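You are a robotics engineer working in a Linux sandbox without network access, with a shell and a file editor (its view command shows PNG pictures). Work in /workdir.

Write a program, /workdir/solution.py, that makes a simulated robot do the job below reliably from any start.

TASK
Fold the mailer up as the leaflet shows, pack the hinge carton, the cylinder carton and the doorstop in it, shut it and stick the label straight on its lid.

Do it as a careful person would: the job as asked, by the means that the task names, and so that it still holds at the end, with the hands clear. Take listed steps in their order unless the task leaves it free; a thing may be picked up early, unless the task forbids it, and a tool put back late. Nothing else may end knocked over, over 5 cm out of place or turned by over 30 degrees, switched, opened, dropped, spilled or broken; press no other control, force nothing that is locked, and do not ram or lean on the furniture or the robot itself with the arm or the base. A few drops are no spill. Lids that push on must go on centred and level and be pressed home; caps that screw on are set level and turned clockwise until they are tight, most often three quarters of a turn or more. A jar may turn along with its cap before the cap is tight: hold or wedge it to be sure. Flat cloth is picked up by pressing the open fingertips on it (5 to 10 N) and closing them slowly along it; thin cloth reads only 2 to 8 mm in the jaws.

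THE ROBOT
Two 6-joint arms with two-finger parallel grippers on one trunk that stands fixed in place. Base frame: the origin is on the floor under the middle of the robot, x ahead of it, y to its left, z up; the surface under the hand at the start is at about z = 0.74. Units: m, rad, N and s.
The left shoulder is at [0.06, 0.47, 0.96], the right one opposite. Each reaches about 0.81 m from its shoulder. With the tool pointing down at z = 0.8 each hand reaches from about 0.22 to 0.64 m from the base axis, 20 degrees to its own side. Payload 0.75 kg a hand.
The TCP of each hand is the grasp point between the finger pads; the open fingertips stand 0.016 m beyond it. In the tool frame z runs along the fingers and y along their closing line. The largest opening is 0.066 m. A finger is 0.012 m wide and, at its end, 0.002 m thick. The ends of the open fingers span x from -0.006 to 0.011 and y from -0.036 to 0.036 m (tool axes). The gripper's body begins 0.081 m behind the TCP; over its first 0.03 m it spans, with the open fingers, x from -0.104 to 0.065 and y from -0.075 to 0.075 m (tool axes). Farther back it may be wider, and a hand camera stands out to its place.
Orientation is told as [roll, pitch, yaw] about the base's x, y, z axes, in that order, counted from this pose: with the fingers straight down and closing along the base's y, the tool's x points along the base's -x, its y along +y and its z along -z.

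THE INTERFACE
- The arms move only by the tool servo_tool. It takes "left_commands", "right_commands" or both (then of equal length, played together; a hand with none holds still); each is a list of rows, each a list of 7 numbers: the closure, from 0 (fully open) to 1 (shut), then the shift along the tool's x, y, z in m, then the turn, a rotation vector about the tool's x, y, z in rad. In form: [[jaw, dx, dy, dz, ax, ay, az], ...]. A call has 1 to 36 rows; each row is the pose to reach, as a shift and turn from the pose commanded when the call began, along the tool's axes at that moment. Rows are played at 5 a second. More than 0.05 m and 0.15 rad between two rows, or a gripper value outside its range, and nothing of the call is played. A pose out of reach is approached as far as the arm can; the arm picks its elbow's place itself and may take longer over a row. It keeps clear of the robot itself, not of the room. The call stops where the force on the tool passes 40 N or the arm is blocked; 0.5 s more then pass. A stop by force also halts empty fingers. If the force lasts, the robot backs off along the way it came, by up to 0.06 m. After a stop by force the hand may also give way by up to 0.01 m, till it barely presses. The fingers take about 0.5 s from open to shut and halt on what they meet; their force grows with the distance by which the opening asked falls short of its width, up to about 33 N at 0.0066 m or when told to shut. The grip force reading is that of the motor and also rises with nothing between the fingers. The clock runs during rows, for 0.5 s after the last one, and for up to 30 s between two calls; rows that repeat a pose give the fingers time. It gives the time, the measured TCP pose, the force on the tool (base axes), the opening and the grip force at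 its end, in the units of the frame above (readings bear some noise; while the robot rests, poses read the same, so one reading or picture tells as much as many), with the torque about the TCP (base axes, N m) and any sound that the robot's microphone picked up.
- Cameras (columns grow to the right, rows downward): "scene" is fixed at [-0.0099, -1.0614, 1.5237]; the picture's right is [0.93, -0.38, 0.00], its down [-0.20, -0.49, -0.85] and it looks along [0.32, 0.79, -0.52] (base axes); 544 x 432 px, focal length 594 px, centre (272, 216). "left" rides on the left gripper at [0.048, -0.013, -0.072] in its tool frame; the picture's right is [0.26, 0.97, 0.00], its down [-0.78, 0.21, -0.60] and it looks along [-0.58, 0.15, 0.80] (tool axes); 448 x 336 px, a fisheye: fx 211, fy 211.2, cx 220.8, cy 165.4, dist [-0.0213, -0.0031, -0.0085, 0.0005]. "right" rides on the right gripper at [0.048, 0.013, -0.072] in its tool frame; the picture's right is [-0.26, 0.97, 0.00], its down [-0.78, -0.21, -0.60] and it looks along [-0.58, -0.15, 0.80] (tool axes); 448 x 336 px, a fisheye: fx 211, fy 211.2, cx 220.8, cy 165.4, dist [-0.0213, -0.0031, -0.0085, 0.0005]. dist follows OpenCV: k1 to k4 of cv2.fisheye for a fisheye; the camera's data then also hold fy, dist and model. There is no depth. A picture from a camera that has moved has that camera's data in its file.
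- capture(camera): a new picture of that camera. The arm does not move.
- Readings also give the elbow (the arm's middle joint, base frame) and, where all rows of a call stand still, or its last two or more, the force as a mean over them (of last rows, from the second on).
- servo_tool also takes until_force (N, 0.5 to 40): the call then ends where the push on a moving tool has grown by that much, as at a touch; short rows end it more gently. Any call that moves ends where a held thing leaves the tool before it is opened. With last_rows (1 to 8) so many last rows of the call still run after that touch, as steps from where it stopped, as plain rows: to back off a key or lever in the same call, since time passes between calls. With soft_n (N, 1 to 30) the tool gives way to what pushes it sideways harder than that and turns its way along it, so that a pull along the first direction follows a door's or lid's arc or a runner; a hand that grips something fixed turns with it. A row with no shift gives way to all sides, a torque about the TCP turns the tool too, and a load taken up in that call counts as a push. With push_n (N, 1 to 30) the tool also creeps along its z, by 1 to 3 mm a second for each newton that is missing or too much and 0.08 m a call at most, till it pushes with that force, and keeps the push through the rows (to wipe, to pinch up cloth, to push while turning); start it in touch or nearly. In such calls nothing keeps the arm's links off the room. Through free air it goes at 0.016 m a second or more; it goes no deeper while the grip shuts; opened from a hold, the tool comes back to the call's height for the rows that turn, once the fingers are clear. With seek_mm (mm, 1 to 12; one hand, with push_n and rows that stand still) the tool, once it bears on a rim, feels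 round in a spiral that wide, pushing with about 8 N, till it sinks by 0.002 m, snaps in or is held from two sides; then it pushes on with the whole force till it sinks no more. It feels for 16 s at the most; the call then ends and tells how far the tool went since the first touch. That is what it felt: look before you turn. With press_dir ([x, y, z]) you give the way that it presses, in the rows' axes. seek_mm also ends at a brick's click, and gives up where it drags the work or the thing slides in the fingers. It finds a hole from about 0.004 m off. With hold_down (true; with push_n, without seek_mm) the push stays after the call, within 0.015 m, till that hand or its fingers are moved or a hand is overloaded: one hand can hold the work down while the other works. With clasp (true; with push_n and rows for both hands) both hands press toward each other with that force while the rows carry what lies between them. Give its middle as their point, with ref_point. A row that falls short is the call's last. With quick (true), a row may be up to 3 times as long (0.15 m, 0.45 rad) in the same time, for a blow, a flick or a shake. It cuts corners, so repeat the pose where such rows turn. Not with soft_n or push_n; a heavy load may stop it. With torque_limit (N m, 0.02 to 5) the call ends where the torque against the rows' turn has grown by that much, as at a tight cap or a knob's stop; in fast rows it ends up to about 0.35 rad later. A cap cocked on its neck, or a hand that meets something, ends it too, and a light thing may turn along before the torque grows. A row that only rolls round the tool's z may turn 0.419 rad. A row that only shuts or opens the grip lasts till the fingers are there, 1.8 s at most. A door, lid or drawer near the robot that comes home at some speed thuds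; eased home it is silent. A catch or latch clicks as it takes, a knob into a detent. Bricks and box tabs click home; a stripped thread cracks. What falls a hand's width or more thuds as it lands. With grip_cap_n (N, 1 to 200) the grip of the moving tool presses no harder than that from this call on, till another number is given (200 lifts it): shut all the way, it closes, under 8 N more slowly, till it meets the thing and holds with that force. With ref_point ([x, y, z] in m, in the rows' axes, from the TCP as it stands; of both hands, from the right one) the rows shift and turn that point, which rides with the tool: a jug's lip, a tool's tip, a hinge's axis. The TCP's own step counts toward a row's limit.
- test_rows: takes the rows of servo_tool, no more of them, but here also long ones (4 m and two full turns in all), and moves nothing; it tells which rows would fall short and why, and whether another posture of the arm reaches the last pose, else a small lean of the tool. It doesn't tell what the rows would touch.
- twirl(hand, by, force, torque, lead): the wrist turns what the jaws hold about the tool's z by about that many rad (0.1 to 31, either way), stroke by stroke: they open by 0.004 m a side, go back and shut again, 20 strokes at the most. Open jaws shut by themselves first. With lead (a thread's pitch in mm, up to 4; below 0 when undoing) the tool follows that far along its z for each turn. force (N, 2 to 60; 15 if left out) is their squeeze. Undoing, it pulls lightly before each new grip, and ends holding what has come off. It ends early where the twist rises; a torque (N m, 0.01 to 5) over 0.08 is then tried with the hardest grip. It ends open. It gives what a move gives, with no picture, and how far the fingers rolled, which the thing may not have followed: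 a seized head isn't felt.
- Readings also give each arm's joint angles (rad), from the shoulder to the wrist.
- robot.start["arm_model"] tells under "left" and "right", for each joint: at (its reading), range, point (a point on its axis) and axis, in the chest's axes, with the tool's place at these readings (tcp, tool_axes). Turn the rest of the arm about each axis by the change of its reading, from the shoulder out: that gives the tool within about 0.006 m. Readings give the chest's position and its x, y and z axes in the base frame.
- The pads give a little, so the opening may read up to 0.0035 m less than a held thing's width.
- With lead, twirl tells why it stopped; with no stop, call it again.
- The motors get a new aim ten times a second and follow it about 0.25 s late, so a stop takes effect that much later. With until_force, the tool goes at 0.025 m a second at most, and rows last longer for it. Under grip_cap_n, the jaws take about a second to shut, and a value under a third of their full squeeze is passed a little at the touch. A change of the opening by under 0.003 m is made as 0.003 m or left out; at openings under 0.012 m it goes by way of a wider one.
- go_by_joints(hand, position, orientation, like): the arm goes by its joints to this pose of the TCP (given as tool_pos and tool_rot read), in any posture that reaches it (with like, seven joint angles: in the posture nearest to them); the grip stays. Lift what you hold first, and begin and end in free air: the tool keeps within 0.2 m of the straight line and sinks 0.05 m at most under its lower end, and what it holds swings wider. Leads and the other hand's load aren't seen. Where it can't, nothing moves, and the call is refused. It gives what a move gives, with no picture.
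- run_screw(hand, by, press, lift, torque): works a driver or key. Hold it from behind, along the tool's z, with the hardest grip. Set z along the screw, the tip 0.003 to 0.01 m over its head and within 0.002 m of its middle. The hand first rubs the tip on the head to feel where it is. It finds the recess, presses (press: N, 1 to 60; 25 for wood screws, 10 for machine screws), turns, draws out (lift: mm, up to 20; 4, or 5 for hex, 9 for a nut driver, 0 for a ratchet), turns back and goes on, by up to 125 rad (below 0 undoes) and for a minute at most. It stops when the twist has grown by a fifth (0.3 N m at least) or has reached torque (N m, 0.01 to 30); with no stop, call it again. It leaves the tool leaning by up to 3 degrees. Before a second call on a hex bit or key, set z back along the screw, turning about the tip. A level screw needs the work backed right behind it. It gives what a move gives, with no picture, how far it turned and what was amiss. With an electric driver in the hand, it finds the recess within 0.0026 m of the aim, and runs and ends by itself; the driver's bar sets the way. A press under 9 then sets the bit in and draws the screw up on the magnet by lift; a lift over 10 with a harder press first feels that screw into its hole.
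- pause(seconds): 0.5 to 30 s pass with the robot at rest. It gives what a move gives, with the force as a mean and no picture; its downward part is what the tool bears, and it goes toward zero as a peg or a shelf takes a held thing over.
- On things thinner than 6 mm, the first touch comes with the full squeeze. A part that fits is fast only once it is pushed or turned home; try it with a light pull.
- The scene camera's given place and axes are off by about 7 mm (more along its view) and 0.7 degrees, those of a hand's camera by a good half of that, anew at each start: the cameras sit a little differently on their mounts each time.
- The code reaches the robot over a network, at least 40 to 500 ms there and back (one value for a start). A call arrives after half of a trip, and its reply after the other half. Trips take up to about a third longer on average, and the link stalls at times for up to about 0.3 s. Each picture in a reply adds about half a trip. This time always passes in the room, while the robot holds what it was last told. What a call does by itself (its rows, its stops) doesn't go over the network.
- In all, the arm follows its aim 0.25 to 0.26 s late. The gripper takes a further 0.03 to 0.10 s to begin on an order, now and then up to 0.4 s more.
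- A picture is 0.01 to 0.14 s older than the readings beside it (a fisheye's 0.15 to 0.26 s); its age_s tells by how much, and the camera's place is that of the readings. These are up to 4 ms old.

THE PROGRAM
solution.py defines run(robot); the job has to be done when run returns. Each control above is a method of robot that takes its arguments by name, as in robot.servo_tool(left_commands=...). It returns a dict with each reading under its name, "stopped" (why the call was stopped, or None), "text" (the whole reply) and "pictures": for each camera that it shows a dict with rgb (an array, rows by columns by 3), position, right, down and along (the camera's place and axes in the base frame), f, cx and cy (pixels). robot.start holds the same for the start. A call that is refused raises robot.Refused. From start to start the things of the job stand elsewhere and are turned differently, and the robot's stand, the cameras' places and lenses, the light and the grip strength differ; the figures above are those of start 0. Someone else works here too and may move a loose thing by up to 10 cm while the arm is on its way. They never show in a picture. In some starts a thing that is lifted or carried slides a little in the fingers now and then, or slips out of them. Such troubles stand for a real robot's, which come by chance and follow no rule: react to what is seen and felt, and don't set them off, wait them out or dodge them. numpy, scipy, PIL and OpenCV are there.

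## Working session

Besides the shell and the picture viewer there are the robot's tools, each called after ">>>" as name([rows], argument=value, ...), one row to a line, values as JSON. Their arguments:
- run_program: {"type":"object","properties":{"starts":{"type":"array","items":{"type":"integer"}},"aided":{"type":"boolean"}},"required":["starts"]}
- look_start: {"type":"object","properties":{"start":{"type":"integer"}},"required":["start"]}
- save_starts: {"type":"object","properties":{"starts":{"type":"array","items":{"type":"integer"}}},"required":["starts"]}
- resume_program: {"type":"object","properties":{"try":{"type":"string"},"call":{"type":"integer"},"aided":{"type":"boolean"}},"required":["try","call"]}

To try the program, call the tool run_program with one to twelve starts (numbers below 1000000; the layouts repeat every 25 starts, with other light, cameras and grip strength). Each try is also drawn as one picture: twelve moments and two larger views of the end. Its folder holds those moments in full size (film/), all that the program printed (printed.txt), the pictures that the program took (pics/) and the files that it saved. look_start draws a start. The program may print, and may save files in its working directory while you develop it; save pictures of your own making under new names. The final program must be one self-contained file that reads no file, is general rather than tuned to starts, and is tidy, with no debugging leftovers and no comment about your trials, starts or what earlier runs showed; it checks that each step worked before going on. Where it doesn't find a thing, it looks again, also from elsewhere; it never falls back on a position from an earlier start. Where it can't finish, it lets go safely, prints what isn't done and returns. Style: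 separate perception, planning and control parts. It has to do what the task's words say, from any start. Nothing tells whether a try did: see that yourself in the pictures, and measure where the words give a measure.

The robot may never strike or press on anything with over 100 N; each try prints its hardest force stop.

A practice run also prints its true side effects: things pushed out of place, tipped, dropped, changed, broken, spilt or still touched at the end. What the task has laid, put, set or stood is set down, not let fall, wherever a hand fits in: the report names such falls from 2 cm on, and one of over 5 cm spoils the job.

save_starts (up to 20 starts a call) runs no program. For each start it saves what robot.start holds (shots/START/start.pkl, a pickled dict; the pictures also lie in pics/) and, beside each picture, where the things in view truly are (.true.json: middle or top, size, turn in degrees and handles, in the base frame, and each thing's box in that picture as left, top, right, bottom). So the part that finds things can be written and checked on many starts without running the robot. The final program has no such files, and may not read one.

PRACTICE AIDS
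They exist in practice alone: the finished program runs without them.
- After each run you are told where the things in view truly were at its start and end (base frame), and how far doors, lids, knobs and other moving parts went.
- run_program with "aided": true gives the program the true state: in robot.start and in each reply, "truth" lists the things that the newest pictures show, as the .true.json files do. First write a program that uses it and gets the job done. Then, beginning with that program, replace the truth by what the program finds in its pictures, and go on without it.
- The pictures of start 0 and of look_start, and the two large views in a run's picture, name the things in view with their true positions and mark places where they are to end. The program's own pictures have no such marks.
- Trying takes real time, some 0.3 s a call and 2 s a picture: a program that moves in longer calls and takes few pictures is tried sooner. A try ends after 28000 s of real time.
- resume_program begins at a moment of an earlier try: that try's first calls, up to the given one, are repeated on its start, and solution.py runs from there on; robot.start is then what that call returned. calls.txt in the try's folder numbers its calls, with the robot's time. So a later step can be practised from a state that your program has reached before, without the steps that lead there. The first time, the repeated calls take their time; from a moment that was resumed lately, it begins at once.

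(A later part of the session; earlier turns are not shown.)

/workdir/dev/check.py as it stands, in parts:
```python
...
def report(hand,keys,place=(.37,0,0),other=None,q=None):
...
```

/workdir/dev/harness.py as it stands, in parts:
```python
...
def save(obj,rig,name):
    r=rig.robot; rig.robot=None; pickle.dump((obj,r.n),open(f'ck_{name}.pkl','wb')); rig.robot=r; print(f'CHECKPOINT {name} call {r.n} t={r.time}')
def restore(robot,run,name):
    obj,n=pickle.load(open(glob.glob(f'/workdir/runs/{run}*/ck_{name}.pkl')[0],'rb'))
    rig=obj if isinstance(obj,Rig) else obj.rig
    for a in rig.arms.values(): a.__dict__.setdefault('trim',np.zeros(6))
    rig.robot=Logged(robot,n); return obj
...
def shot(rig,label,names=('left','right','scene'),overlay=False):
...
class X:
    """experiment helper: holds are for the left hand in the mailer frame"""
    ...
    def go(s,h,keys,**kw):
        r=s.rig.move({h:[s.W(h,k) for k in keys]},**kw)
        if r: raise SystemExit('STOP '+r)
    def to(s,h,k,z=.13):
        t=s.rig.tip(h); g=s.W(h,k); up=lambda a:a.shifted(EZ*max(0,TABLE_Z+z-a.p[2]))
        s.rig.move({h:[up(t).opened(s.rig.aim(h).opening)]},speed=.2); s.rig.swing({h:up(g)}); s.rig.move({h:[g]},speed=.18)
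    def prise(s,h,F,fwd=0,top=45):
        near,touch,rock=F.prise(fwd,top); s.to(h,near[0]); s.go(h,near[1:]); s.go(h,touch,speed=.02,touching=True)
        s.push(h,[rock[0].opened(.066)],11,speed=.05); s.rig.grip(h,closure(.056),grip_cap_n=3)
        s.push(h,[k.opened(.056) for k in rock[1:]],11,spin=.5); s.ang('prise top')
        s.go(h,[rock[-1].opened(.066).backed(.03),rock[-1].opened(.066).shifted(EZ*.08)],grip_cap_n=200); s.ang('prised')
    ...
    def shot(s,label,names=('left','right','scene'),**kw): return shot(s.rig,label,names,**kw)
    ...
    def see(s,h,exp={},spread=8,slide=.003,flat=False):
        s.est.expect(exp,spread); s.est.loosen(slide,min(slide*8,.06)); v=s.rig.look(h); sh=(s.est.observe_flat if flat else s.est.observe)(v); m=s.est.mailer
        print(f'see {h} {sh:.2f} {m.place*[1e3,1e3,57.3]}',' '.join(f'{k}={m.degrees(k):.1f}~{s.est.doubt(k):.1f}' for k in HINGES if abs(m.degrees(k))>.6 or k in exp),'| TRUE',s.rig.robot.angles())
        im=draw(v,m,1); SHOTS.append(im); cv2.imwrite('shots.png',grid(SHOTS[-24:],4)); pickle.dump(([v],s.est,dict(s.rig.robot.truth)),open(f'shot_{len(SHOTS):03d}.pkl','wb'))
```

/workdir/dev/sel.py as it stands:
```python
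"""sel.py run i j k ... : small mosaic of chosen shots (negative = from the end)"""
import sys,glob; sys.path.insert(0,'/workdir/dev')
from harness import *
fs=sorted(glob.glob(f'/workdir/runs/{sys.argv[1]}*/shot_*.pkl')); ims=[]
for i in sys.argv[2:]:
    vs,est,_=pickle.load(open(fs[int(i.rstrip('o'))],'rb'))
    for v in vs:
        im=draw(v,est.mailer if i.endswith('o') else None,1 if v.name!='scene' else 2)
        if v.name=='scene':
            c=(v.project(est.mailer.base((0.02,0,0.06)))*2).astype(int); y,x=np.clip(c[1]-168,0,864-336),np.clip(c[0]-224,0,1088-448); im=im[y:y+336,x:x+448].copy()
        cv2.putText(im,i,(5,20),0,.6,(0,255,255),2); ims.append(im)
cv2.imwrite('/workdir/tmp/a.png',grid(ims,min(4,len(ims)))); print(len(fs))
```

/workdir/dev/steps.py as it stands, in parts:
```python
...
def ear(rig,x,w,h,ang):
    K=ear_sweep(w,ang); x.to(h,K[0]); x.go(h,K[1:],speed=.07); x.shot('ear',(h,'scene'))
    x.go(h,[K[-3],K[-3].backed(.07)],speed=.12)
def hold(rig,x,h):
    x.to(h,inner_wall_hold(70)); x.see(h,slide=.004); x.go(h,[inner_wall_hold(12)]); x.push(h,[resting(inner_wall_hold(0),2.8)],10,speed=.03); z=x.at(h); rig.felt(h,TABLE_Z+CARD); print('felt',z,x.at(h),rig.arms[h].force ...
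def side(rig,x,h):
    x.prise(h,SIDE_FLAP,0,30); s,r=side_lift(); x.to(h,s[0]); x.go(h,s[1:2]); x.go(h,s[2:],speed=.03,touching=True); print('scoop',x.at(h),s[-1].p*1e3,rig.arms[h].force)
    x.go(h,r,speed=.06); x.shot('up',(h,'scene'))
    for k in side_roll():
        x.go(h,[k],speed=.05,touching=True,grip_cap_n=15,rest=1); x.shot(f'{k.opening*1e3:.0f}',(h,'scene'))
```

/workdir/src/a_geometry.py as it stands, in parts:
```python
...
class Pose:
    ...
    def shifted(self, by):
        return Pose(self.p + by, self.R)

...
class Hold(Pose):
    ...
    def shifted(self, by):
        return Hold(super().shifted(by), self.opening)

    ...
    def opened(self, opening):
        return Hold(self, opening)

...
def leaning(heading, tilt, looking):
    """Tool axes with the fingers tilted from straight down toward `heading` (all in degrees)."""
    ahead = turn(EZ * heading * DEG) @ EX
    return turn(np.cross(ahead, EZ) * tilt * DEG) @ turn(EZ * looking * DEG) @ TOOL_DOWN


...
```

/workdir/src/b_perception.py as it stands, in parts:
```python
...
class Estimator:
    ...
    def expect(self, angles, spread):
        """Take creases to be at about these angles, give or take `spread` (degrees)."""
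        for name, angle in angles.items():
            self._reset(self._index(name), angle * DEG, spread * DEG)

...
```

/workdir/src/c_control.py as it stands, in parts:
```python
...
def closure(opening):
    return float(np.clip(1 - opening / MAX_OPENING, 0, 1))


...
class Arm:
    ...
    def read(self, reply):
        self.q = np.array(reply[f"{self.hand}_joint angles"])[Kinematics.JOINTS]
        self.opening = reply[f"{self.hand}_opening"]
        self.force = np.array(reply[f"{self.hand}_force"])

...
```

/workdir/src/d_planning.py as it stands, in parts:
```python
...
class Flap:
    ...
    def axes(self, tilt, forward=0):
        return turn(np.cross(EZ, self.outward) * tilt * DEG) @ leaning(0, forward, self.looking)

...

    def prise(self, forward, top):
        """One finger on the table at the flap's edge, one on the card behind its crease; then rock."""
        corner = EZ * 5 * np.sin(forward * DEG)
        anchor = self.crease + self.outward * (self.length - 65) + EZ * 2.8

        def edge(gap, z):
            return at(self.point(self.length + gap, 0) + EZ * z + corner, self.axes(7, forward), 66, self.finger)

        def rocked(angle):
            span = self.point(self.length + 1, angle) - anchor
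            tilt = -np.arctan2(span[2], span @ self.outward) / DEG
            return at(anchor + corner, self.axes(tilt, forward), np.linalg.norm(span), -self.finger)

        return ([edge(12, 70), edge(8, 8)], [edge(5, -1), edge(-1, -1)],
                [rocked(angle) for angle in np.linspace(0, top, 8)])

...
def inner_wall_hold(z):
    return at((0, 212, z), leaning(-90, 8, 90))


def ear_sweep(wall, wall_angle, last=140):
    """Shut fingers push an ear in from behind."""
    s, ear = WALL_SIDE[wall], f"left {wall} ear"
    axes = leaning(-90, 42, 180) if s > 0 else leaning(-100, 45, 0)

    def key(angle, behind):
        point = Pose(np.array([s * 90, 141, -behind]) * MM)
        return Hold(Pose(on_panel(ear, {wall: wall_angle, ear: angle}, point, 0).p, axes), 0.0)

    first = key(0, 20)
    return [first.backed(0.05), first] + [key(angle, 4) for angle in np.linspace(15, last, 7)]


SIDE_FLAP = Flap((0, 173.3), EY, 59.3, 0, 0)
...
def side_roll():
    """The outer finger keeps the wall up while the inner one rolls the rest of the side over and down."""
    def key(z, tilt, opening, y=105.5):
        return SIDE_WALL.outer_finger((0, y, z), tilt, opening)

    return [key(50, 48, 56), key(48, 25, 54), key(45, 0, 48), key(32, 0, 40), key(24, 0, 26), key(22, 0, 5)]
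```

>>> resume_program(try="029_start21", call=78, aided=true)

```text
start 21: the program ran to its end; ended at 252 s after 116 calls; force stops 0; side effects: none; picture: runs/034_start21/film.png
truly, at the start (base frame, m): mailer middle [0.353, -0.014, 0.741], turned -85.0 degrees; hinge carton middle [0.369, 0.321, 0.749], turned 62.0 degrees; mailer inside top [0.357, -0.014, 0.743], turned -85.0 degrees; cylinder carton middle [0.471, 0.327, 0.75], turned -37.0 degrees; doorstop middle [0.607, 0.208, 0.75], turned -28.0 degrees; label middle [0.446, -0.392, 0.815], turned -84.0 degrees; mailer right outer wall middle [0.365, -0.149, 0.741], turned to 0.0 degrees (shut 90.0, open 0.0); mailer right front ear middle [0.272, -0.149, 0.741], turned to -0.0 degrees (shut 90.0, open 0.0); mailer right wall top middle [0.368, -0.184, 0.741], turned to 0.0 degrees (shut 90.0, open 0.0); mailer front wall middle [0.26, -0.023, 0.741], turned to 0.0 degrees (shut 90.0, open 0.0); mailer right back ear middle [0.455, -0.133, 0.741], turned to 0.0 degrees (shut 90.0, open 0.0); mailer right inner wall middle [0.371, -0.218, 0.741], turned to 0.0 degrees (shut 90.0, open 0.0); mailer back wall middle [0.445, -0.006, 0.741], turned to -0.0 degrees (shut 90.0, open 0.0); mailer left outer wall middle [0.341, 0.12, 0.741], turned to 0.0 degrees (shut 90.0, open 0.0); mailer left front ear middle [0.25, 0.104, 0.741], turned to -0.0 degrees (shut 90.0, open 0.0); mailer right lid wing middle [0.547, -0.113, 0.741], turned to 0.0 degrees (shut 90.0, open 0.0)
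truly, at the end (base frame, m): mailer middle [0.453, 0.034, 0.743], turned -111.0 degrees; hinge carton middle [0.369, 0.321, 0.749], turned 62.0 degrees; mailer inside top [0.457, 0.033, 0.744], turned -111.0 degrees; cylinder carton middle [0.471, 0.327, 0.75], turned -37.0 degrees; doorstop middle [0.607, 0.208, 0.75], turned -28.0 degrees; label middle [0.446, -0.392, 0.815], turned -84.0 degrees; mailer right front ear middle [0.341, -0.06, 0.772], turned to 1.4 degrees (shut 90.0, open 0.0); mailer right wall top middle [0.393, -0.125, 0.743], turned to -0.1 degrees (shut 90.0, open 0.0); mailer right outer wall middle [0.405, -0.092, 0.743], turned to 0.0 degrees (shut 90.0, open 0.0); mailer right inner wall middle [0.381, -0.157, 0.742], turned to 0.0 degrees (shut 90.0, open 0.0); mailer left front ear middle [0.422, 0.18, 0.768], turned to -19.2 degrees (shut 90.0, open 0.0); mailer right back ear middle [0.482, -0.113, 0.766], turned to -1.0 degrees (shut 90.0, open 0.0); mailer left outer wall middle [0.501, 0.16, 0.743], turned to 0.0 degrees (shut 90.0, open 0.0); mailer left wall top middle [0.514, 0.193, 0.743], turned to -0.0 degrees (shut 90.0, open 0.0); mailer front wall middle [0.385, 0.06, 0.773], turned to 67.9 degrees (shut 90.0, open 0.0); mailer left inner wall middle [0.526, 0.225, 0.743], turned to -0.1 degrees (shut 90.0, open 0.0)
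truly, parts that move: mailer right outer wall turns from 90 (shut) to 0 (open) degrees: 0 at the start, -0.3 to 2.1 on the way, 0 at the end; mailer right front ear turns from 90 (shut) to 0 (open) degrees: -0 at the start, -1.7 to 1.7 on the way, 1.4 at the end; mailer right wall top turns from 90 (shut) to 0 (open) degrees: 0 at the start, -0.1 to 1 on the way, -0.1 at the end; mailer front wall turns from 90 (shut) to 0 (open) degrees: 0 at the start, -0.1 to 133.7 on the way, 67.9 at the end; mailer right back ear turns from 90 (shut) to 0 (open) degrees: 0 at the start, -1.4 to 0 on the way, -1 at the end; mailer right inner wall turns from 90 (shut) to 0 (open) degrees: 0 at the start, 0 to 0.5 on the way, 0 at the end; mailer back wall turns from 90 (shut) to 0 (open) degrees: -0 at the start, -0 to 56.7 on the way, 56.6 at the end; mailer left outer wall turns from 90 (shut) to 0 (open) degrees: 0 at the start, -0.8 to 0.2 on the way, 0 at the end
5] Fz4 o0.0 r:[   4.5 -218.1    4. ] Fz15 o65.9
see left 0.00 [357.5   7.9  -1.4] front=65.6~1.0 back=65.2~2.9 lid=-8.4~5.8 left front ear=75.0~10.0 left back ear=75.0~10.0 | TRUE mailer [0.409, -0.016, 0.743] -16.0 t1 Lfront ear=-24 Rfront ear=-2 Rback ear=-1 Louter=-1 back~=53
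felt [ -0.9 213.1   0.8] [ -0.9 213.5   3.6] [-8.9  8.6 12.7]
CHECKPOINT lears call 138 t=181.7
ear | mailer [0.453, 0.034, 0.744] -22.0 t2 Lfront ear=-21 front=68 Rback ear=-1 back=57 | l:[ -0.7 213.8   3.6] Fz16 o64.2 r:[-41.9 -72.9  37.6] Fz4 o0.0
ear | mailer [0.453, 0.033, 0.743] -21.0 t1 Lfront ear=-20 Rback ear=-1 front=68 back=57 | l:[ -0.3 213.6   3.6] Fz16 o64.2 r:[ 45.8 -73.7  40.6] Fz4 o0.0
see right 0.00 [357.5   7.9  -1.4] front=65.6~1.0 back=65.2~2.9 lid=-8.4~5.8 left front ear=75.0~10.0 left back ear=75.0~10.0 right front ear=75.0~10.0 right back ear=75.0~10.0 | TRUE mailer [0.453, 0.033, 0.743] -21.0 t1 Lfront ear=-20 Rfront ear=1 front=68 Rback ear=-1 back~=52
CHECKPOINT ears call 157 t=214.1
prise top mailer [0.453, 0.033, 0.742] -21.0 t1 Lfront ear=-19 Rfront ear=1 Rback ear=-1 front=68 back~=54
prised mailer [0.453, 0.034, 0.743] -21.0 t1 Lfront ear=-19 Rfront ear=1 front=68 Rback ear=-1 back~=52
scoop [   0.4 -227.6    1.2] [  0.  226.6   0.7] [-5.4 -3.7  3.5]
up | mailer [0.453, 0.034, 0.743] -21.0 t1 Rfront ear=1 Lfront ear=-19 Rback ear=-1 front=68 back~=52 | l:[ -0.9 213.5   3.6] Fz14 o64.4 r:[   1.  -109.9   52.4] Fz4 o0.0
56 | mailer [0.453, 0.034, 0.743] -21.0 t1 Rfront ear=1 Lfront ear=-19 Rback ear=-1 front=68 back~=52 | l:[ -0.9 213.5   3.6] Fz14 o64.4 r:[ -0.1 -88.6  69.5] Fz-5 o56.2
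54 | mailer [0.453, 0.034, 0.743] -21.0 t1 Rfront ear=1 Lfront ear=-19 Rback ear=-1 front=68 back~=52 | l:[ -0.9 213.5   3.6] Fz15 o64.4 r:[ -1.  -81.8  59.4] Fz2 o53.2
48 | mailer [0.453, 0.034, 0.743] -21.0 t1 Rfront ear=1 Lfront ear=-19 Rback ear=-1 front=68 back~=52 | l:[ -0.9 213.5   3.6] Fz15 o64.4 r:[ -0.7 -82.7  44.7] Fz1 o49.2
40 | mailer [0.453, 0.034, 0.743] -21.0 t1 Rfront ear=1 Lfront ear=-19 Rback ear=-1 front=68 back~=52 | l:[ -0.9 213.5   3.6] Fz15 o64.4 r:[ -1.2 -85.4  30.5] Fz2 o39.0
26 | mailer [0.453, 0.034, 0.743] -21.0 t1 Rfront ear=1 Lfront ear=-19 Rback ear=-1 front=68 back~=52 | l:[ -0.9 213.5   3.6] Fz14 o64.4 r:[ -0.9 -92.4  23.2] Fz2 o27.2
5 | mailer [0.453, 0.034, 0.743] -21.0 t1 Rfront ear=1 Lfront ear=-19 Rback ear=-1 front=68 back~=52 | l:[ -0.9 213.5   3.6] Fz14 o64.4 r:[   0.3 -103.7   20.3] Fz-4 o7.0
CHECKPOINT rolled call 194 t=251.9
```

```bash
cd /workdir; head -c 2600 runs/034_start21/printed.txt | cut -c1-210
```

```text
see left 0.53 [354.1   7.2  -0.7] back=70.5~4.9 lid=-9.1~7.7 left back ear=4.9~6.2 | TRUE mailer [0.352, 0.003, 0.742] -1.0 t0 Lwing=1 Lback ear=-3 Rback ear=-1 Rfront ear=1 back~=60
prise top mailer [0.352, 0.003, 0.742] -1.0 t0 Lfront ear=33 Rback ear=-1 Rfront ear=1 back~=62
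prised mailer [0.352, 0.003, 0.742] -1.0 t0 Lfront ear=10 Rback ear=-1 Rfront ear=1 back~=62
see left 0.74 [354.8   7.4  -1.2] back=67.9~3.3 lid=-9.1~6.3 left front ear=10.9~4.7 left back ear=4.6~4.5 | TRUE mailer [0.352, 0.003, 0.742] -1.0 t0 Lfront ear=10 Rback ear=-1 Rfront ear=1 back~=62
scoop [-94.3 137.2  13. ] [-95.  138.3  11.4] [-3.5  4.6  4.7]
  [101] stopped in row 6 (left hand): the held thing left the tool; the commanded pose is now the measured one
pinched mailer [0.35, 0.005, 0.747] -1.0 t2 Lfront ear=33 Router=2 Rback ear=-1 Rfront ear=1 back~=52
44 mailer [0.353, 0.006, 0.75] -2.0 t4 Lfront ear=33 Rtop=1 Router=2 Rback ear=-1 Rfront ear=1 front=14 back~=48
66 mailer [0.351, 0.006, 0.748] -1.0 t3 Lfront ear=24 Rtop=1 Router=2 Rback ear=-1 Rfront ear=1 front=44 back~=52
110 mailer [0.353, 0.006, 0.747] -1.0 t3 Lfront ear=-3 Router=2 Rback ear=-1 Lback ear=-3 back~=63 front~=95
132 mailer [0.357, 0.005, 0.746] -3.0 t2 Lfront ear=-19 Router=2 Rfront ear=-1 Rback ear=-1 Lback ear=-3 front=120 back~=62
146 mailer [0.36, 0.004, 0.744] -3.0 t1 Lfront ear=-29 Router=1 Rfront ear=-2 Rback ear=-1 Lback ear=-3 front=134 back~=59
free | mailer [0.354, 0.005, 0.742] -2.0 t0 Lfront ear=-1 Rfront ear=-1 Rback ear=-1 back~=57 front~=64 | l:[-69.4 159.2 126.8] Fz-6 o14.4 r:[   3.3 -213.6    4.1] Fz12 o65.9
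see left 0.78 [357.5   7.9  -1.4] front=65.6~1.0 back=65.2~2.9 lid=-8.4~5.8 left back ear=-3.8~6.5 | TRUE mailer [0.354, 0.005, 0.742] -2.0 t0 Lfront ear=-1 Rfront ear=-1 Rback ear=-1 back~=57 front~=64
CHECKPOINT front call 118 t=151.4
ear | mailer [0.409, -0.016, 0.743] -16.0 t1 Lfront ear=-24 front=71 Rfront ear=-2 Rback ear=-1 Louter=-1 back~=53 | l:[-41.5  73.   37.8] Fz4 o0.0 r:[   4.5 -217.9    4. ] Fz14 o65.7
ear | mailer [0.409, -0.016, 0.743] -16.0 t1 Lfront ear=-24 Louter=-1 front=71 Rfront ear=-2 Rback ear=-1 Lback ear=-3 back~=57 | l:[46.  71.9 41.5] Fz4 o0.0 r:[   4.5 -218.1    4. ] Fz15 o65.9
see left 0.00 [357.5   7.9  -1.4] front=65.6~1.0 back=65.2~2.9 lid=-8.4~5.8 left front ear=75.0~10.0 left back ear=75.0~10.0 | TRUE mailer [0.409, -0.016, 0.743] -16.0 t1 Lfront ear=-24 Rfront ear=-2 Rback ear=
felt [ -0.9 213.1   0.8] [ -0.9 213.5   3.6] [-8.9  8.6 12.7]
CHECKPOINT lears call 138 t=181.7
ear | mailer [0.453, 0.034, 0.744] -22.0 t2 Lfront 
```

```bash
cd /workdir; python dev/sel.py 034 2 4; python - <<'E'
import sys; sys.path.insert(0,'/workdir/dev')
from check import *
bk={'back':60,'lid':-8,'front':65}
report('left',[(k,{**bk,'left front ear':max(0,e)}) for k,e in zip(ear_sweep('front',72),[0,0,*np.linspace(15,140,7)])],(.355,0,0))
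E
```

```text
17
[-84.5 175.8  57.2]    o 0 z 55/ 59 st  44 q3 2.37 q4 1.5 q5 0.73 q6 -0.8 
[-90.7 141.   21.9]    o 0 z 20/ 23 st  38 q3 2.30 q4 1.7 q5 0.68 q6 -0.9  Lfront ear:f--6 Lfront ear:f+-2
[-65.2 141.   30.2]    o 0 z 28/ 32 st  64 q3 2.23 q4 1.5 q5 0.70 q6 -0.8  Lfront ear:f--5 Lfront ear:f+-3
[-51.6 136.4  34.6]    o 0 z 33/ 36 st  77 q3 2.18 q4 1.5 q5 0.71 q6 -0.7  Lfront ear:f--4 Lfront ear:f+-3
[-40.6 127.   38.2]    o 0 z 36/ 40 st  88 q3 2.12 q4 1.4 q5 0.71 q6 -0.6  Lfront ear:f--3 Lfront ear:f++0
[-33.3 114.1  40.5]    o 0 z 39/ 42 st  96 q3 2.07 q4 1.4 q5 0.71 q6 -0.6  Lfront ear:f-+1 Lfront ear:f++2
[-31.   99.4  41.3]    o 0 z 39/ 43 st  98 q3 2.02 q4 1.4 q5 0.70 q6 -0.5  Lfront ear:f-+3 Lfront ear:f++3
[-33.8  84.7  40.4]    o 0 z 38/ 42 st  95 q3 2.00 q4 1.4 q5 0.68 q6 -0.5  Lfront ear:f-+3 Lfront ear:f++3
[-41.3  72.1  37.9]    o 0 z 36/ 39 st  88 q3 1.99 q4 1.4 q5 0.66 q6 -0.5  Lfront ear:f-+2 Lfront ear:f++3
```

View /workdir/tmp/a.png

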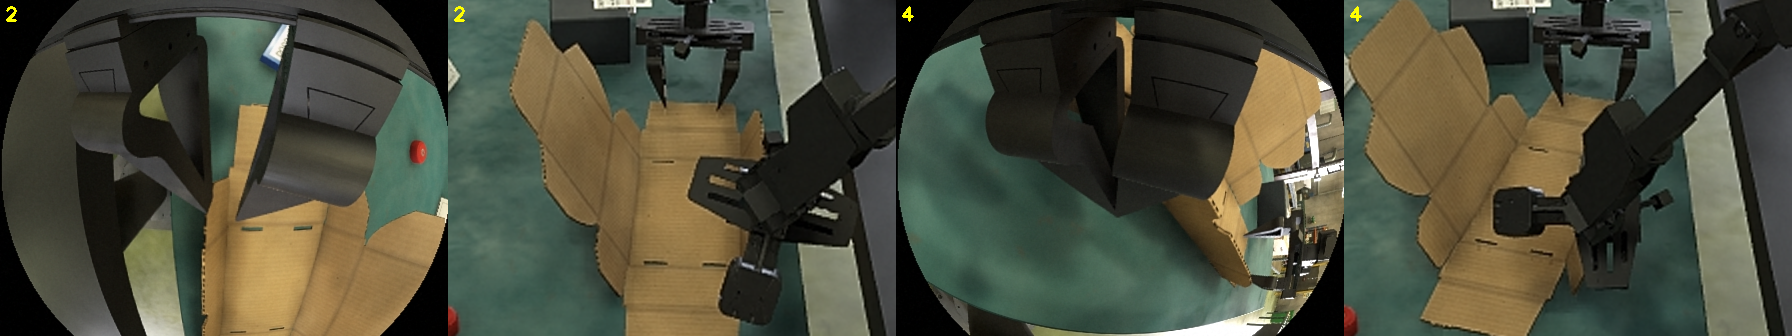

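```bash
cd /workdir; python - <<'E'
s=open('src/d_planning.py').read()
s=s.replace('first = key(0, 20)','first = key(0, 36)').replace('leaning(-100, 45, 0)','leaning(-92, 45, 0)').replace('''[key(angle, 4) for angle in np.linspace(15, last, 7)]''','''[key(angle, np.interp(angle, (10, 90), (14, 3)))
                                          for angle in np.linspace(10, last, 7)]''')
open('src/d_planning.py','w').write(s)
import sys; sys.path.insert(0,'/workdir/dev')
from check import *
bk={'back':58,'lid':-8,'front':65}
for w in('front','back'): report('left',[(k,{**bk,f'left {w} ear':max(0,e)}) for k,e in zip(ear_sweep(w,bk[w]),[0,0,*np.linspace(10,140,7)])],(.355,0,0))
E
cat > solution.py <<'E'
import sys; sys.path.insert(0,'/workdir/dev')
from steps import *
def run(robot):
    rig=restore(robot,'034','front'); x=X(rig)
    ear(rig,x,'front',L,66); ear(rig,x,'back',L,58); x.est.expect({'left front ear':75,'left back ear':75},10)
    hold(rig,x,L); save(rig,rig,'lears')
    x.go(R,[inner_wall_hold(100)])
    ear(rig,x,'front',R,66); ear(rig,x,'back',R,58); x.est.expect({'right front ear':75,'right back ear':75},10)
    x.to(R,SIDE_FLAP.prise(0,30)[0][0]); x.see(R); save(rig,rig,'ears')
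    side(rig,x,R); save(rig,rig,'rolled')
E
```

```text
[-106.2  176.3   46.8] o 0 z 45/ 51 st  15 q3 2.51 q4 1.8 q5 0.66 q6 -1.1 
[-107.4  141.    11.4] o 0 z 10/ 16 st  14 q3 2.41 q4 2.0 q5 0.65 q6 -1.2  Lfront ear:f-+4
[-80.8 143.1  23.8]    o 0 z 22/ 29 st  41 q3 2.35 q4 1.9 q5 0.64 q6 -1.1  Lfront ear:f--5 Lfront ear:f++0
[-63.6 141.4  31.9]    o 0 z 30/ 37 st  58 q3 2.30 q4 1.7 q5 0.64 q6 -1.0  Lfront ear:f--1 Lfront ear:f++3
[-48.8 132.1  38.7]    o 0 z 37/ 43 st  73 q3 2.23 q4 1.7 q5 0.63 q6 -0.9  Lfront ear:f-+2 Lfront ear:f++4
[-39.2 116.9  43.3]    o 0 z 42/ 48 st  83 q3 2.17 q4 1.6 q5 0.62 q6 -0.8  Lfront ear:f-+2 Lfront ear:f++3
[-36.2  99.6  44.7]    o 0 z 43/ 49 st  86 q3 2.12 q4 1.6 q5 0.60 q6 -0.7  Lfront ear:f-+1 Lfront ear:f++2
[-38.9  84.4  43.4]    o 0 z 42/ 48 st  83 q3 2.09 q4 1.6 q5 0.58 q6 -0.7  Lfront ear:f-+0 Lfront ear:f++1
[-46.6  71.4  39.8]    o 0 z 38/ 44 st  75 q3 2.07 q4 1.6 q5 0.56 q6 -0.7  Lfront ear:f+-0 Lfront ear:f-+0
[108.3 174.5  42.9]    o 0 z 42/ 54 st 178 q3 1.78 q4 1.1 q5 0.78 q6 2.7 
[108.3 141.    5.8]    o 0 z  4/ 17 st 178 q3 1.70 q4 1.2 q5 0.72 q6 2.6  Lback ear:f++0 Lback ear:f-+7 Lwing:body+3
[ 83.4 143.1  21.3]    o 0 z 20/ 33 st 153 q3 1.82 q4 1.2 q5 0.69 q6 2.6  Lback ear:f+-5 Lback ear:f--0
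[ 67.3 141.4  31.4]    o 0 z 30/ 43 st 137 q3 1.88 q4 1.2 q5 0.68 q6 2.6  Lback ear:f+-2 Lback ear:f-+3
[ 53.5 132.1  40. ]    o 0 z 39/ 52 st 123 q3 1.92 q4 1.3 q5 0.66 q6 2.6  Lback ear:f++1 Lback ear:f-+4
[ 44.4 116.9  45.7]    o 0 z 44/ 57 st 114 q3 1.92 q4 1.3 q5 0.64 q6 2.6  Lback ear:f++2 Lback ear:f-+3
[41.6 99.6 47.4]       o 0 z 46/ 59 st 112 q3 1.89 q4 1.3 q5 0.62 q6 2.7  Lback ear:f++1 Lback ear:f-+2
[44.2 84.4 45.8]       o 0 z 44/ 57 st 114 q3 1.84 q4 1.2 q5 0.61 q6 2.7  Lback ear:f++1 Lback ear:f-+1
[51.4 71.4 41.3]       o 0 z 40/ 53 st 121 q3 1.78 q4 1.2 q5 0.61 q6 2.8  Lback ear:f+-0 Lback ear:f-+0 Lwing:eye+5
```

>>> resume_program(try="034_start21", call=118, aided=true)

```text
start 21: the program ran to its end; ended at 254 s after 76 calls; force stops 0; side effects: order box left inner is still touched; picture: runs/035_start21/film.png
truly, at the start (base frame, m): mailer middle [0.353, -0.014, 0.741], turned -85.0 degrees; hinge carton middle [0.369, 0.321, 0.749], turned 62.0 degrees; mailer inside top [0.357, -0.014, 0.743], turned -85.0 degrees; cylinder carton middle [0.471, 0.327, 0.75], turned -37.0 degrees; doorstop middle [0.607, 0.208, 0.75], turned -28.0 degrees; label middle [0.446, -0.392, 0.815], turned -84.0 degrees; mailer right outer wall middle [0.365, -0.149, 0.741], turned to 0.0 degrees (shut 90.0, open 0.0); mailer right front ear middle [0.272, -0.149, 0.741], turned to -0.0 degrees (shut 90.0, open 0.0); mailer right wall top middle [0.368, -0.184, 0.741], turned to 0.0 degrees (shut 90.0, open 0.0); mailer front wall middle [0.26, -0.023, 0.741], turned to 0.0 degrees (shut 90.0, open 0.0); mailer right back ear middle [0.455, -0.133, 0.741], turned to 0.0 degrees (shut 90.0, open 0.0); mailer right inner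 wall middle [0.371, -0.218, 0.741], turned to 0.0 degrees (shut 90.0, open 0.0); mailer back wall middle [0.445, -0.006, 0.741], turned to -0.0 degrees (shut 90.0, open 0.0); mailer left outer wall middle [0.341, 0.12, 0.741], turned to 0.0 degrees (shut 90.0, open 0.0); mailer left front ear middle [0.25, 0.104, 0.741], turned to -0.0 degrees (shut 90.0, open 0.0); mailer right lid wing middle [0.547, -0.113, 0.741], turned to 0.0 degrees (shut 90.0, open 0.0)
truly, at the end (base frame, m): mailer middle [0.363, 0.002, 0.742], turned -91.0 degrees; hinge carton middle [0.369, 0.321, 0.749], turned 62.0 degrees; mailer inside top [0.367, 0.002, 0.743], turned -91.0 degrees; cylinder carton middle [0.471, 0.327, 0.75], turned -37.0 degrees; doorstop middle [0.607, 0.208, 0.75], turned -28.0 degrees; label middle [0.446, -0.392, 0.815], turned -84.0 degrees; mailer left inner wall middle [0.367, 0.207, 0.741], turned to 0.1 degrees (shut 90.0, open 0.0); mailer right outer wall middle [0.36, -0.133, 0.742], turned to -0.0 degrees (shut 90.0, open 0.0); mailer left wall top middle [0.366, 0.172, 0.741], turned to -0.1 degrees (shut 90.0, open 0.0); mailer right front ear middle [0.304, -0.105, 0.781], turned to 71.2 degrees (shut 90.0, open 0.0); mailer right back ear middle [0.42, -0.111, 0.78], turned to 63.9 degrees (shut 90.0, open 0.0); mailer right wall top middle [0.36, -0.167, 0.742], turned to 0.3 degrees (shut 90.0, open 0.0); mailer left outer wall middle [0.366, 0.137, 0.742], turned to -0.0 degrees (shut 90.0, open 0.0); mailer right inner wall middle [0.359, -0.202, 0.744], turned to 4.1 degrees (shut 90.0, open 0.0); mailer left back ear middle [0.424, 0.112, 0.781], turned to 66.3 degrees (shut 90.0, open 0.0); mailer left front ear middle [0.309, 0.113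, 0.781], turned to 70.5 degrees (shut 90.0, open 0.0)
truly, parts that move: mailer right outer wall turns from 90 (shut) to 0 (open) degrees: 0 at the start, -0.3 to 2.1 on the way, -0 at the end; mailer right front ear turns from 90 (shut) to 0 (open) degrees: -0 at the start, -1.7 to 141.5 on the way, 71.2 at the end; mailer right wall top turns from 90 (shut) to 0 (open) degrees: 0 at the start, -1.5 to 9.8 on the way, 0.3 at the end; mailer front wall turns from 90 (shut) to 0 (open) degrees: 0 at the start, -0.1 to 68.8 on the way, 56.6 at the end; mailer right back ear turns from 90 (shut) to 0 (open) degrees: 0 at the start, -1.4 to 127.9 on the way, 63.9 at the end; mailer right inner wall turns from 90 (shut) to 0 (open) degrees: 0 at the start, 0 to 18.4 on the way, 4.1 at the end; mailer back wall turns from 90 (shut) to 0 (open) degrees: -0 at the start, -0 to 54.4 on the way, 54.3 at the end; mailer left outer wall turns from 90 (shut) to 0 (open) degrees: 0 at the start, -0.1 to 0.2 on the way, -0 at the end
.7    4.1] Fz13 o65.9
see left 0.77 [358.4   7.4  -2.2] front=65.4~1.0 back=65.2~2.9 lid=-8.4~5.7 left front ear=71.6~7.3 left back ear=75.0~10.0 | TRUE mailer [0.356, 0.004, 0.742] -2.0 t0 Rfront ear=-1 Rback ear=-1 Lfront ear=70 Lback ear=66 Lwing=1
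felt [ -0.4 213.1   3.1] [ -0.4 213.1   3.6] [-10.2   7.6  14.8]
CHECKPOINT lears call 138 t=181.8
ear | mailer [0.362, 0.002, 0.742] -1.0 t0 Rfront ear=142 front=57 Lfront ear=70 Lback ear=66 Rback ear=-1 | l:[  2.7 211.5   3.9] Fz12 o65.9 r:[-45.9 -73.6  38.5] Fz4 o0.0
ear | mailer [0.361, 0.002, 0.742] -2.0 t0 Rback ear=128 back=54 Lback ear=66 Lfront ear=70 | l:[  3.4 211.    4.3] Fz14 o65.9 r:[ 51.5 -72.9  41.2] Fz4 o0.0
see right 0.45 [363.5   6.5  -0.4] front=65.2~1.0 back=65.2~2.8 lid=-8.2~5.7 left front ear=71.2~7.3 left back ear=75.0~10.0 right front ear=69.8~2.7 right back ear=73.1~4.6 | TRUE mailer [0.361, 0.002, 0.742] -2.0 t0 Lback ear=66 Rfront ear=71 Lfront ear=70 Rback ear=64
CHECKPOINT ears call 157 t=215.2
prise top mailer [0.361, 0.002, 0.742] -1.0 t0 Rinner=18 Rtop=10 Rback ear=64 Rfront ear=71 Lback ear=66 Lfront ear=70
prised mailer [0.361, 0.002, 0.742] -1.0 t0 Rinner=2 Rback ear=64 Rfront ear=71 Lback ear=66 Lfront ear=70
scoop [   2.4 -232.7   -0. ] [  0.  226.6   0.7] [ -6.1 -11.3   7.3]
up | mailer [0.363, 0.002, 0.742] -1.0 t0 Rback ear=64 Rfront ear=71 Rinner=4 Lback ear=66 Lfront ear=70 | l:[  5.2 212.2   3.9] Fz15 o65.9 r:[  -0.2 -110.2   51.1] Fz4 o0.0
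56 | mailer [0.363, 0.002, 0.742] -1.0 t0 Rfront ear=71 Rback ear=64 Lback ear=66 Lfront ear=70 Rinner=4 | l:[  5.2 212.2   3.9] Fz15 o65.9 r:[ -0.2 -86.8  69.9] Fz-4 o56.0
54 | mailer [0.363, 0.002, 0.742] -1.0 t0 Rfront ear=71 Rback ear=64 Lback ear=66 Lfront ear=70 front=57 | l:[  5.2 212.2   3.9] Fz14 o65.9 r:[ -0.3 -81.6  59.7] Fz1 o53.0
48 | mailer [0.363, 0.002, 0.742] -1.0 t0 Rfront ear=71 Rback ear=64 front=57 back=54 Lback ear=66 | l:[  5.2 212.2   3.9] Fz15 o65.9 r:[ -1.6 -82.   44.7] Fz2 o46.9
40 | mailer [0.363, 0.002, 0.742] -1.0 t0 Rfront ear=71 Rback ear=64 front=57 back=54 Rinner=4 | l:[  5.2 212.2   3.9] Fz16 o65.9 r:[ -0.4 -85.1  31.6] Fz4 o40.3
26 | mailer [0.363, 0.002, 0.742] -1.0 t0 Rfront ear=71 Rback ear=64 Rinner=4 front=57 back=54 | l:[  5.2 212.2   3.9] Fz15 o65.9 r:[ -0.4 -92.8  23.3] Fz2 o28.7
5 | mailer [0.363, 0.002, 0.742] -1.0 t0 Rfront ear=71 Rback ear=64 Rinner=4 Lback ear=66 Lfront ear=70 | l:[  5.2 212.2   3.9] Fz15 o65.9 r:[  -1.1 -103.6   20.8] Fz-5 o4.7
CHECKPOINT rolled call 194 t=253.7
```

```bash
cd /workdir; head -c 1800 runs/035_start21/printed.txt | cut -c1-210
```

```text
ear | mailer [0.359, 0.004, 0.742] -3.0 t0 Lfront ear=140 Rfront ear=-1 Rback ear=-1 front=57 Lback ear=-3 back~=57 | l:[-45.9  72.6  40. ] Fz4 o0.0 r:[   2.  -214.7    4.1] Fz12 o65.9
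ear | mailer [0.356, 0.004, 0.742] -2.0 t0 Lback ear=132 back=52 Lfront ear=70 Lwing=1 Rfront ear=-1 Rback ear=-1 | l:[50.5 71.7 41.4] Fz4 o0.0 r:[   2.  -214.7    4.1] Fz13 o65.9
see left 0.77 [358.4   7.4  -2.2] front=65.4~1.0 back=65.2~2.9 lid=-8.4~5.7 left front ear=71.6~7.3 left back ear=75.0~10.0 | TRUE mailer [0.356, 0.004, 0.742] -2.0 t0 Rfront ear=-1 Rback ear=-1 Lfront ear=70 L
felt [ -0.4 213.1   3.1] [ -0.4 213.1   3.6] [-10.2   7.6  14.8]
CHECKPOINT lears call 138 t=181.8
ear | mailer [0.362, 0.002, 0.742] -1.0 t0 Rfront ear=142 front=57 Lfront ear=70 Lback ear=66 Rback ear=-1 | l:[  2.7 211.5   3.9] Fz12 o65.9 r:[-45.9 -73.6  38.5] Fz4 o0.0
ear | mailer [0.361, 0.002, 0.742] -2.0 t0 Rback ear=128 back=54 Lback ear=66 Lfront ear=70 | l:[  3.4 211.    4.3] Fz14 o65.9 r:[ 51.5 -72.9  41.2] Fz4 o0.0
see right 0.45 [363.5   6.5  -0.4] front=65.2~1.0 back=65.2~2.8 lid=-8.2~5.7 left front ear=71.2~7.3 left back ear=75.0~10.0 right front ear=69.8~2.7 right back ear=73.1~4.6 | TRUE mailer [0.361, 0.002, 0.742] 
CHECKPOINT ears call 157 t=215.2
prise top mailer [0.361, 0.002, 0.742] -1.0 t0 Rinner=18 Rtop=10 Rback ear=64 Rfront ear=71 Lback ear=66 Lfront ear=70
prised mailer [0.361, 0.002, 0.742] -1.0 t0 Rinner=2 Rback ear=64 Rfront ear=71 Lback ear=66 Lfront ear=70
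scoop [   2.4 -232.7   -0. ] [  0.  226.6   0.7] [ -6.1 -11.3   7.3]
up | mailer [0.363, 0.002, 0.742] -1.0 t0 Rback ear=64 Rfront ear=71 Rinner=4 Lback ear=66 Lfront ear=70 | l:[  5.2 212.2   3.9] Fz15 o65.9 r:[  -0.2 -110.2   51.1] Fz4 o0.0
5
```

```bash
cd /workdir
python - <<'E'
s=open('src/d_planning.py').read()
s=s.replace('def prise(self, forward, top):','def prise(self, forward, top, jaws=66.0):').replace('(self.length - 65)','(self.length + 1 - jaws)').replace('self.axes(7, forward), 66, self.finger)','self.axes(7, forward), jaws, self.finger)')
open('src/d_planning.py','w').write(s)
s=open('dev/harness.py').read()
s=s.replace('def prise(s,h,F,fwd=0,top=45):','def prise(s,h,F,fwd=0,top=45,J=66):').replace('F.prise(fwd,top);','F.prise(fwd,top,J);').replace('rock[0].opened(.066)','rock[0].opened(J*MM)').replace('closure(.056)','closure(J*MM-.01)').replace('k.opened(.056)','k.opened(J*MM-.01)')
open('dev/harness.py','w').write(s)
s=open('dev/steps.py').read()
s=s.replace('x.prise(h,SIDE_FLAP,0,30)','x.prise(h,SIDE_FLAP,0,42,61)')
open('dev/steps.py','w').write(s)
E
cat > solution.py <<'E'
import sys; sys.path.insert(0,'/workdir/dev')
from steps import *
def run(robot):
    rig=restore(robot,'035','ears'); x=X(rig)
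    side(rig,x,R); k=side_roll()[-1].opened(.03); x.go(R,[k,k.shifted(EZ*.1)],grip_cap_n=200); x.shot('free',(R,'scene')); save(rig,rig,'rolled')
E
```

```text
(no output)
```

>>> resume_program(try="035_start21", call=157, aided=true)

```text
start 21: the program ran to its end; ended at 257 s after 40 calls; force stops 0; side effects: order box left inner is still touched; order box right inner is still touched; picture: runs/036_start21/film.png
truly, at the start (base frame, m): mailer middle [0.353, -0.014, 0.741], turned -85.0 degrees; hinge carton middle [0.369, 0.321, 0.749], turned 62.0 degrees; mailer inside top [0.357, -0.014, 0.743], turned -85.0 degrees; cylinder carton middle [0.471, 0.327, 0.75], turned -37.0 degrees; doorstop middle [0.607, 0.208, 0.75], turned -28.0 degrees; label middle [0.446, -0.392, 0.815], turned -84.0 degrees; mailer right outer wall middle [0.365, -0.149, 0.741], turned to 0.0 degrees (shut 90.0, open 0.0); mailer right front ear middle [0.272, -0.149, 0.741], turned to -0.0 degrees (shut 90.0, open 0.0); mailer right wall top middle [0.368, -0.184, 0.741], turned to 0.0 degrees (shut 90.0, open 0.0); mailer front wall middle [0.26, -0.023, 0.741], turned to 0.0 degrees (shut 90.0, open 0.0); mailer right back ear middle [0.455, -0.133, 0.741], turned to 0.0 degrees (shut 90.0, open 0.0); mailer right inner wall middle [0.371, -0.218, 0.741], turned to 0.0 degrees (shut 90.0, open 0.0); mailer back wall middle [0.445, -0.006, 0.741], turned to -0.0 degrees (shut 90.0, open 0.0); mailer left outer wall middle [0.341, 0.12, 0.741], turned to 0.0 degrees (shut 90.0, open 0.0); mailer left front ear middle [0.25, 0.104, 0.741], turned to -0.0 degrees (shut 90.0, open 0.0); mailer right lid wing middle [0.547, -0.113, 0.741], turned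 to 0.0 degrees (shut 90.0, open 0.0)
truly, at the end (base frame, m): mailer middle [0.37, 0.005, 0.742], turned -90.0 degrees; hinge carton middle [0.369, 0.321, 0.749], turned 62.0 degrees; mailer inside top [0.374, 0.005, 0.743], turned -90.0 degrees; cylinder carton middle [0.471, 0.327, 0.75], turned -37.0 degrees; doorstop middle [0.607, 0.208, 0.75], turned -28.0 degrees; label middle [0.446, -0.392, 0.815], turned -84.0 degrees; mailer left inner wall middle [0.368, 0.209, 0.741], turned to 0.1 degrees (shut 90.0, open 0.0); mailer right inner wall middle [0.37, -0.091, 0.841], turned to 11.3 degrees (shut 90.0, open 0.0); mailer left wall top middle [0.368, 0.175, 0.741], turned to -0.1 degrees (shut 90.0, open 0.0); mailer right wall top middle [0.37, -0.1, 0.808], turned to 7.7 degrees (shut 90.0, open 0.0); mailer left outer wall middle [0.369, 0.14, 0.742], turned to -0.0 degrees (shut 90.0, open 0.0); mailer right outer wall middle [0.37, -0.1, 0.773], turned to 88.1 degrees (shut 90.0, open 0.0); mailer right front ear middle [0.307, -0.096, 0.782], turned to 89.1 degrees (shut 90.0, open 0.0); mailer right back ear middle [0.443, -0.096, 0.781], turned to 87.9 degrees (shut 90.0, open 0.0); mailer left front ear middle [0.304, 0.113, 0.781], turned to 70.3 degrees (shut 90.0, open 0.0); mailer left back ear middle [0.443, 0.116, 0.779], turned to 66.1 degrees (shut 90.0, open 0.0)
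truly, parts that move: mailer right outer wall turns from 90 (shut) to 0 (open) degrees: 0 at the start, -0.2 to 133 on the way, 88.1 at the end; mailer right front ear turns from 90 (shut) to 0 (open) degrees: -0 at the start, -1.3 to 156.3 on the way, 89.1 at the end; mailer right wall top turns from 90 (shut) to 0 (open) degrees: 0 at the start, -1 to 10.8 on the way, 7.7 at the end; mailer front wall turns from 90 (shut) to 0 (open) degrees: 0 at the start, 0 to 56.8 on the way, 23.4 at the end; mailer right back ear turns from 90 (shut) to 0 (open) degrees: 0 at the start, -1 to 154.5 on the way, 87.9 at the end; mailer right inner wall turns from 90 (shut) to 0 (open) degrees: 0 at the start, 0 to 12 on the way, 11.3 at the end; mailer back wall turns from 90 (shut) to 0 (open) degrees: -0 at the start, -0 to 54.4 on the way, 54.3 at the end; mailer left outer wall turns from 90 (shut) to 0 (open) degrees: 0 at the start, 0 to 9.2 on the way, -0 at the end
prise top mailer [0.365, 0.003, 0.741] -1.0 t0 Rinner=6 Lback ear=66 Rfront ear=72 Lfront ear=70 Rback ear=63
prised mailer [0.366, 0.004, 0.742] 0.0 t0 Rinner=6 Rfront ear=71 Rback ear=64 Lback ear=66 Lfront ear=70
scoop [   0.5 -229.8    0.1] [  0.  226.6   0.7] [-6.2 -6.8  4.5]
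up | mailer [0.369, 0.005, 0.742] 0.0 t0 Rtop=8 Router=79 Rinner=11 Rfront ear=82 Rback ear=83 Lback ear=66 Lfront ear=70 | l:[  6.2 212.8   3.9] Fz17 o65.9 r:[   0.8 -110.    53.7] Fz3 o0.0
56 | mailer [0.369, 0.006, 0.758] 0.0 t9 Router=105 Rtop=6 Rfront ear=119 Rinner=11 Rback ear=118 Louter=9 Lback ear=66 Lfront ear=70 | l:[  6.2 212.8   3.9] Fz15 o65.9 r:[  2.4 -90.3  70.2] Fz-4 o55.9
54 | mailer [0.369, 0.005, 0.751] 0.0 t5 Router=122 Rtop=6 Rinner=11 Rfront ear=154 Louter=5 Rback ear=149 Lback ear=66 Lfront ear=70 | l:[  6.2 212.8   3.9] Fz15 o65.9 r:[  4.3 -86.8  59. ] Fz3 o55.5
48 | mailer [0.369, 0.005, 0.741] 0.0 t0 Rtop=11 Router=128 Rinner=11 Rfront ear=155 Rback ear=154 Lback ear=66 Lfront ear=70 | l:[  6.2 212.8   3.9] Fz14 o65.9 r:[  4.6 -86.   52.6] Fz11 o48.3
40 | mailer [0.369, 0.005, 0.741] 0.0 t0 Rtop=8 Router=133 Rinner=11 Rfront ear=144 Rback ear=143 front=23 Lback ear=66 | l:[  6.2 212.8   3.9] Fz15 o65.9 r:[  4.1 -78.9  48.1] Fz17 o39.7
26 | mailer [0.369, 0.005, 0.742] 0.0 t0 Router=130 Rtop=8 Rinner=11 Rfront ear=141 Rback ear=139 front=23 Lback ear=66 | l:[  6.2 212.8   3.9] Fz15 o65.9 r:[  3.9 -90.4  30.7] Fz7 o26.0
5 | mailer [0.369, 0.005, 0.742] 0.0 t0 Router=110 Rtop=8 Rfront ear=118 Rinner=12 Rback ear=113 Lfront ear=70 Lback ear=66 | l:[  6.2 212.8   3.9] Fz16 o65.9 r:[   2.2 -102.5   25.1] Fz-1 o12.5
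free | mailer [0.37, 0.005, 0.742] 0.0 t0 Rinner=11 Rtop=8 Router=88 Rfront ear=89 Rback ear=88 Lfront ear=70 Lback ear=66 | l:[  6.2 212.8   3.9] Fz14 o65.9 r:[   1.7 -104.9  118.9] Fz-5 o30.2
CHECKPOINT rolled call 197 t=256.5
```

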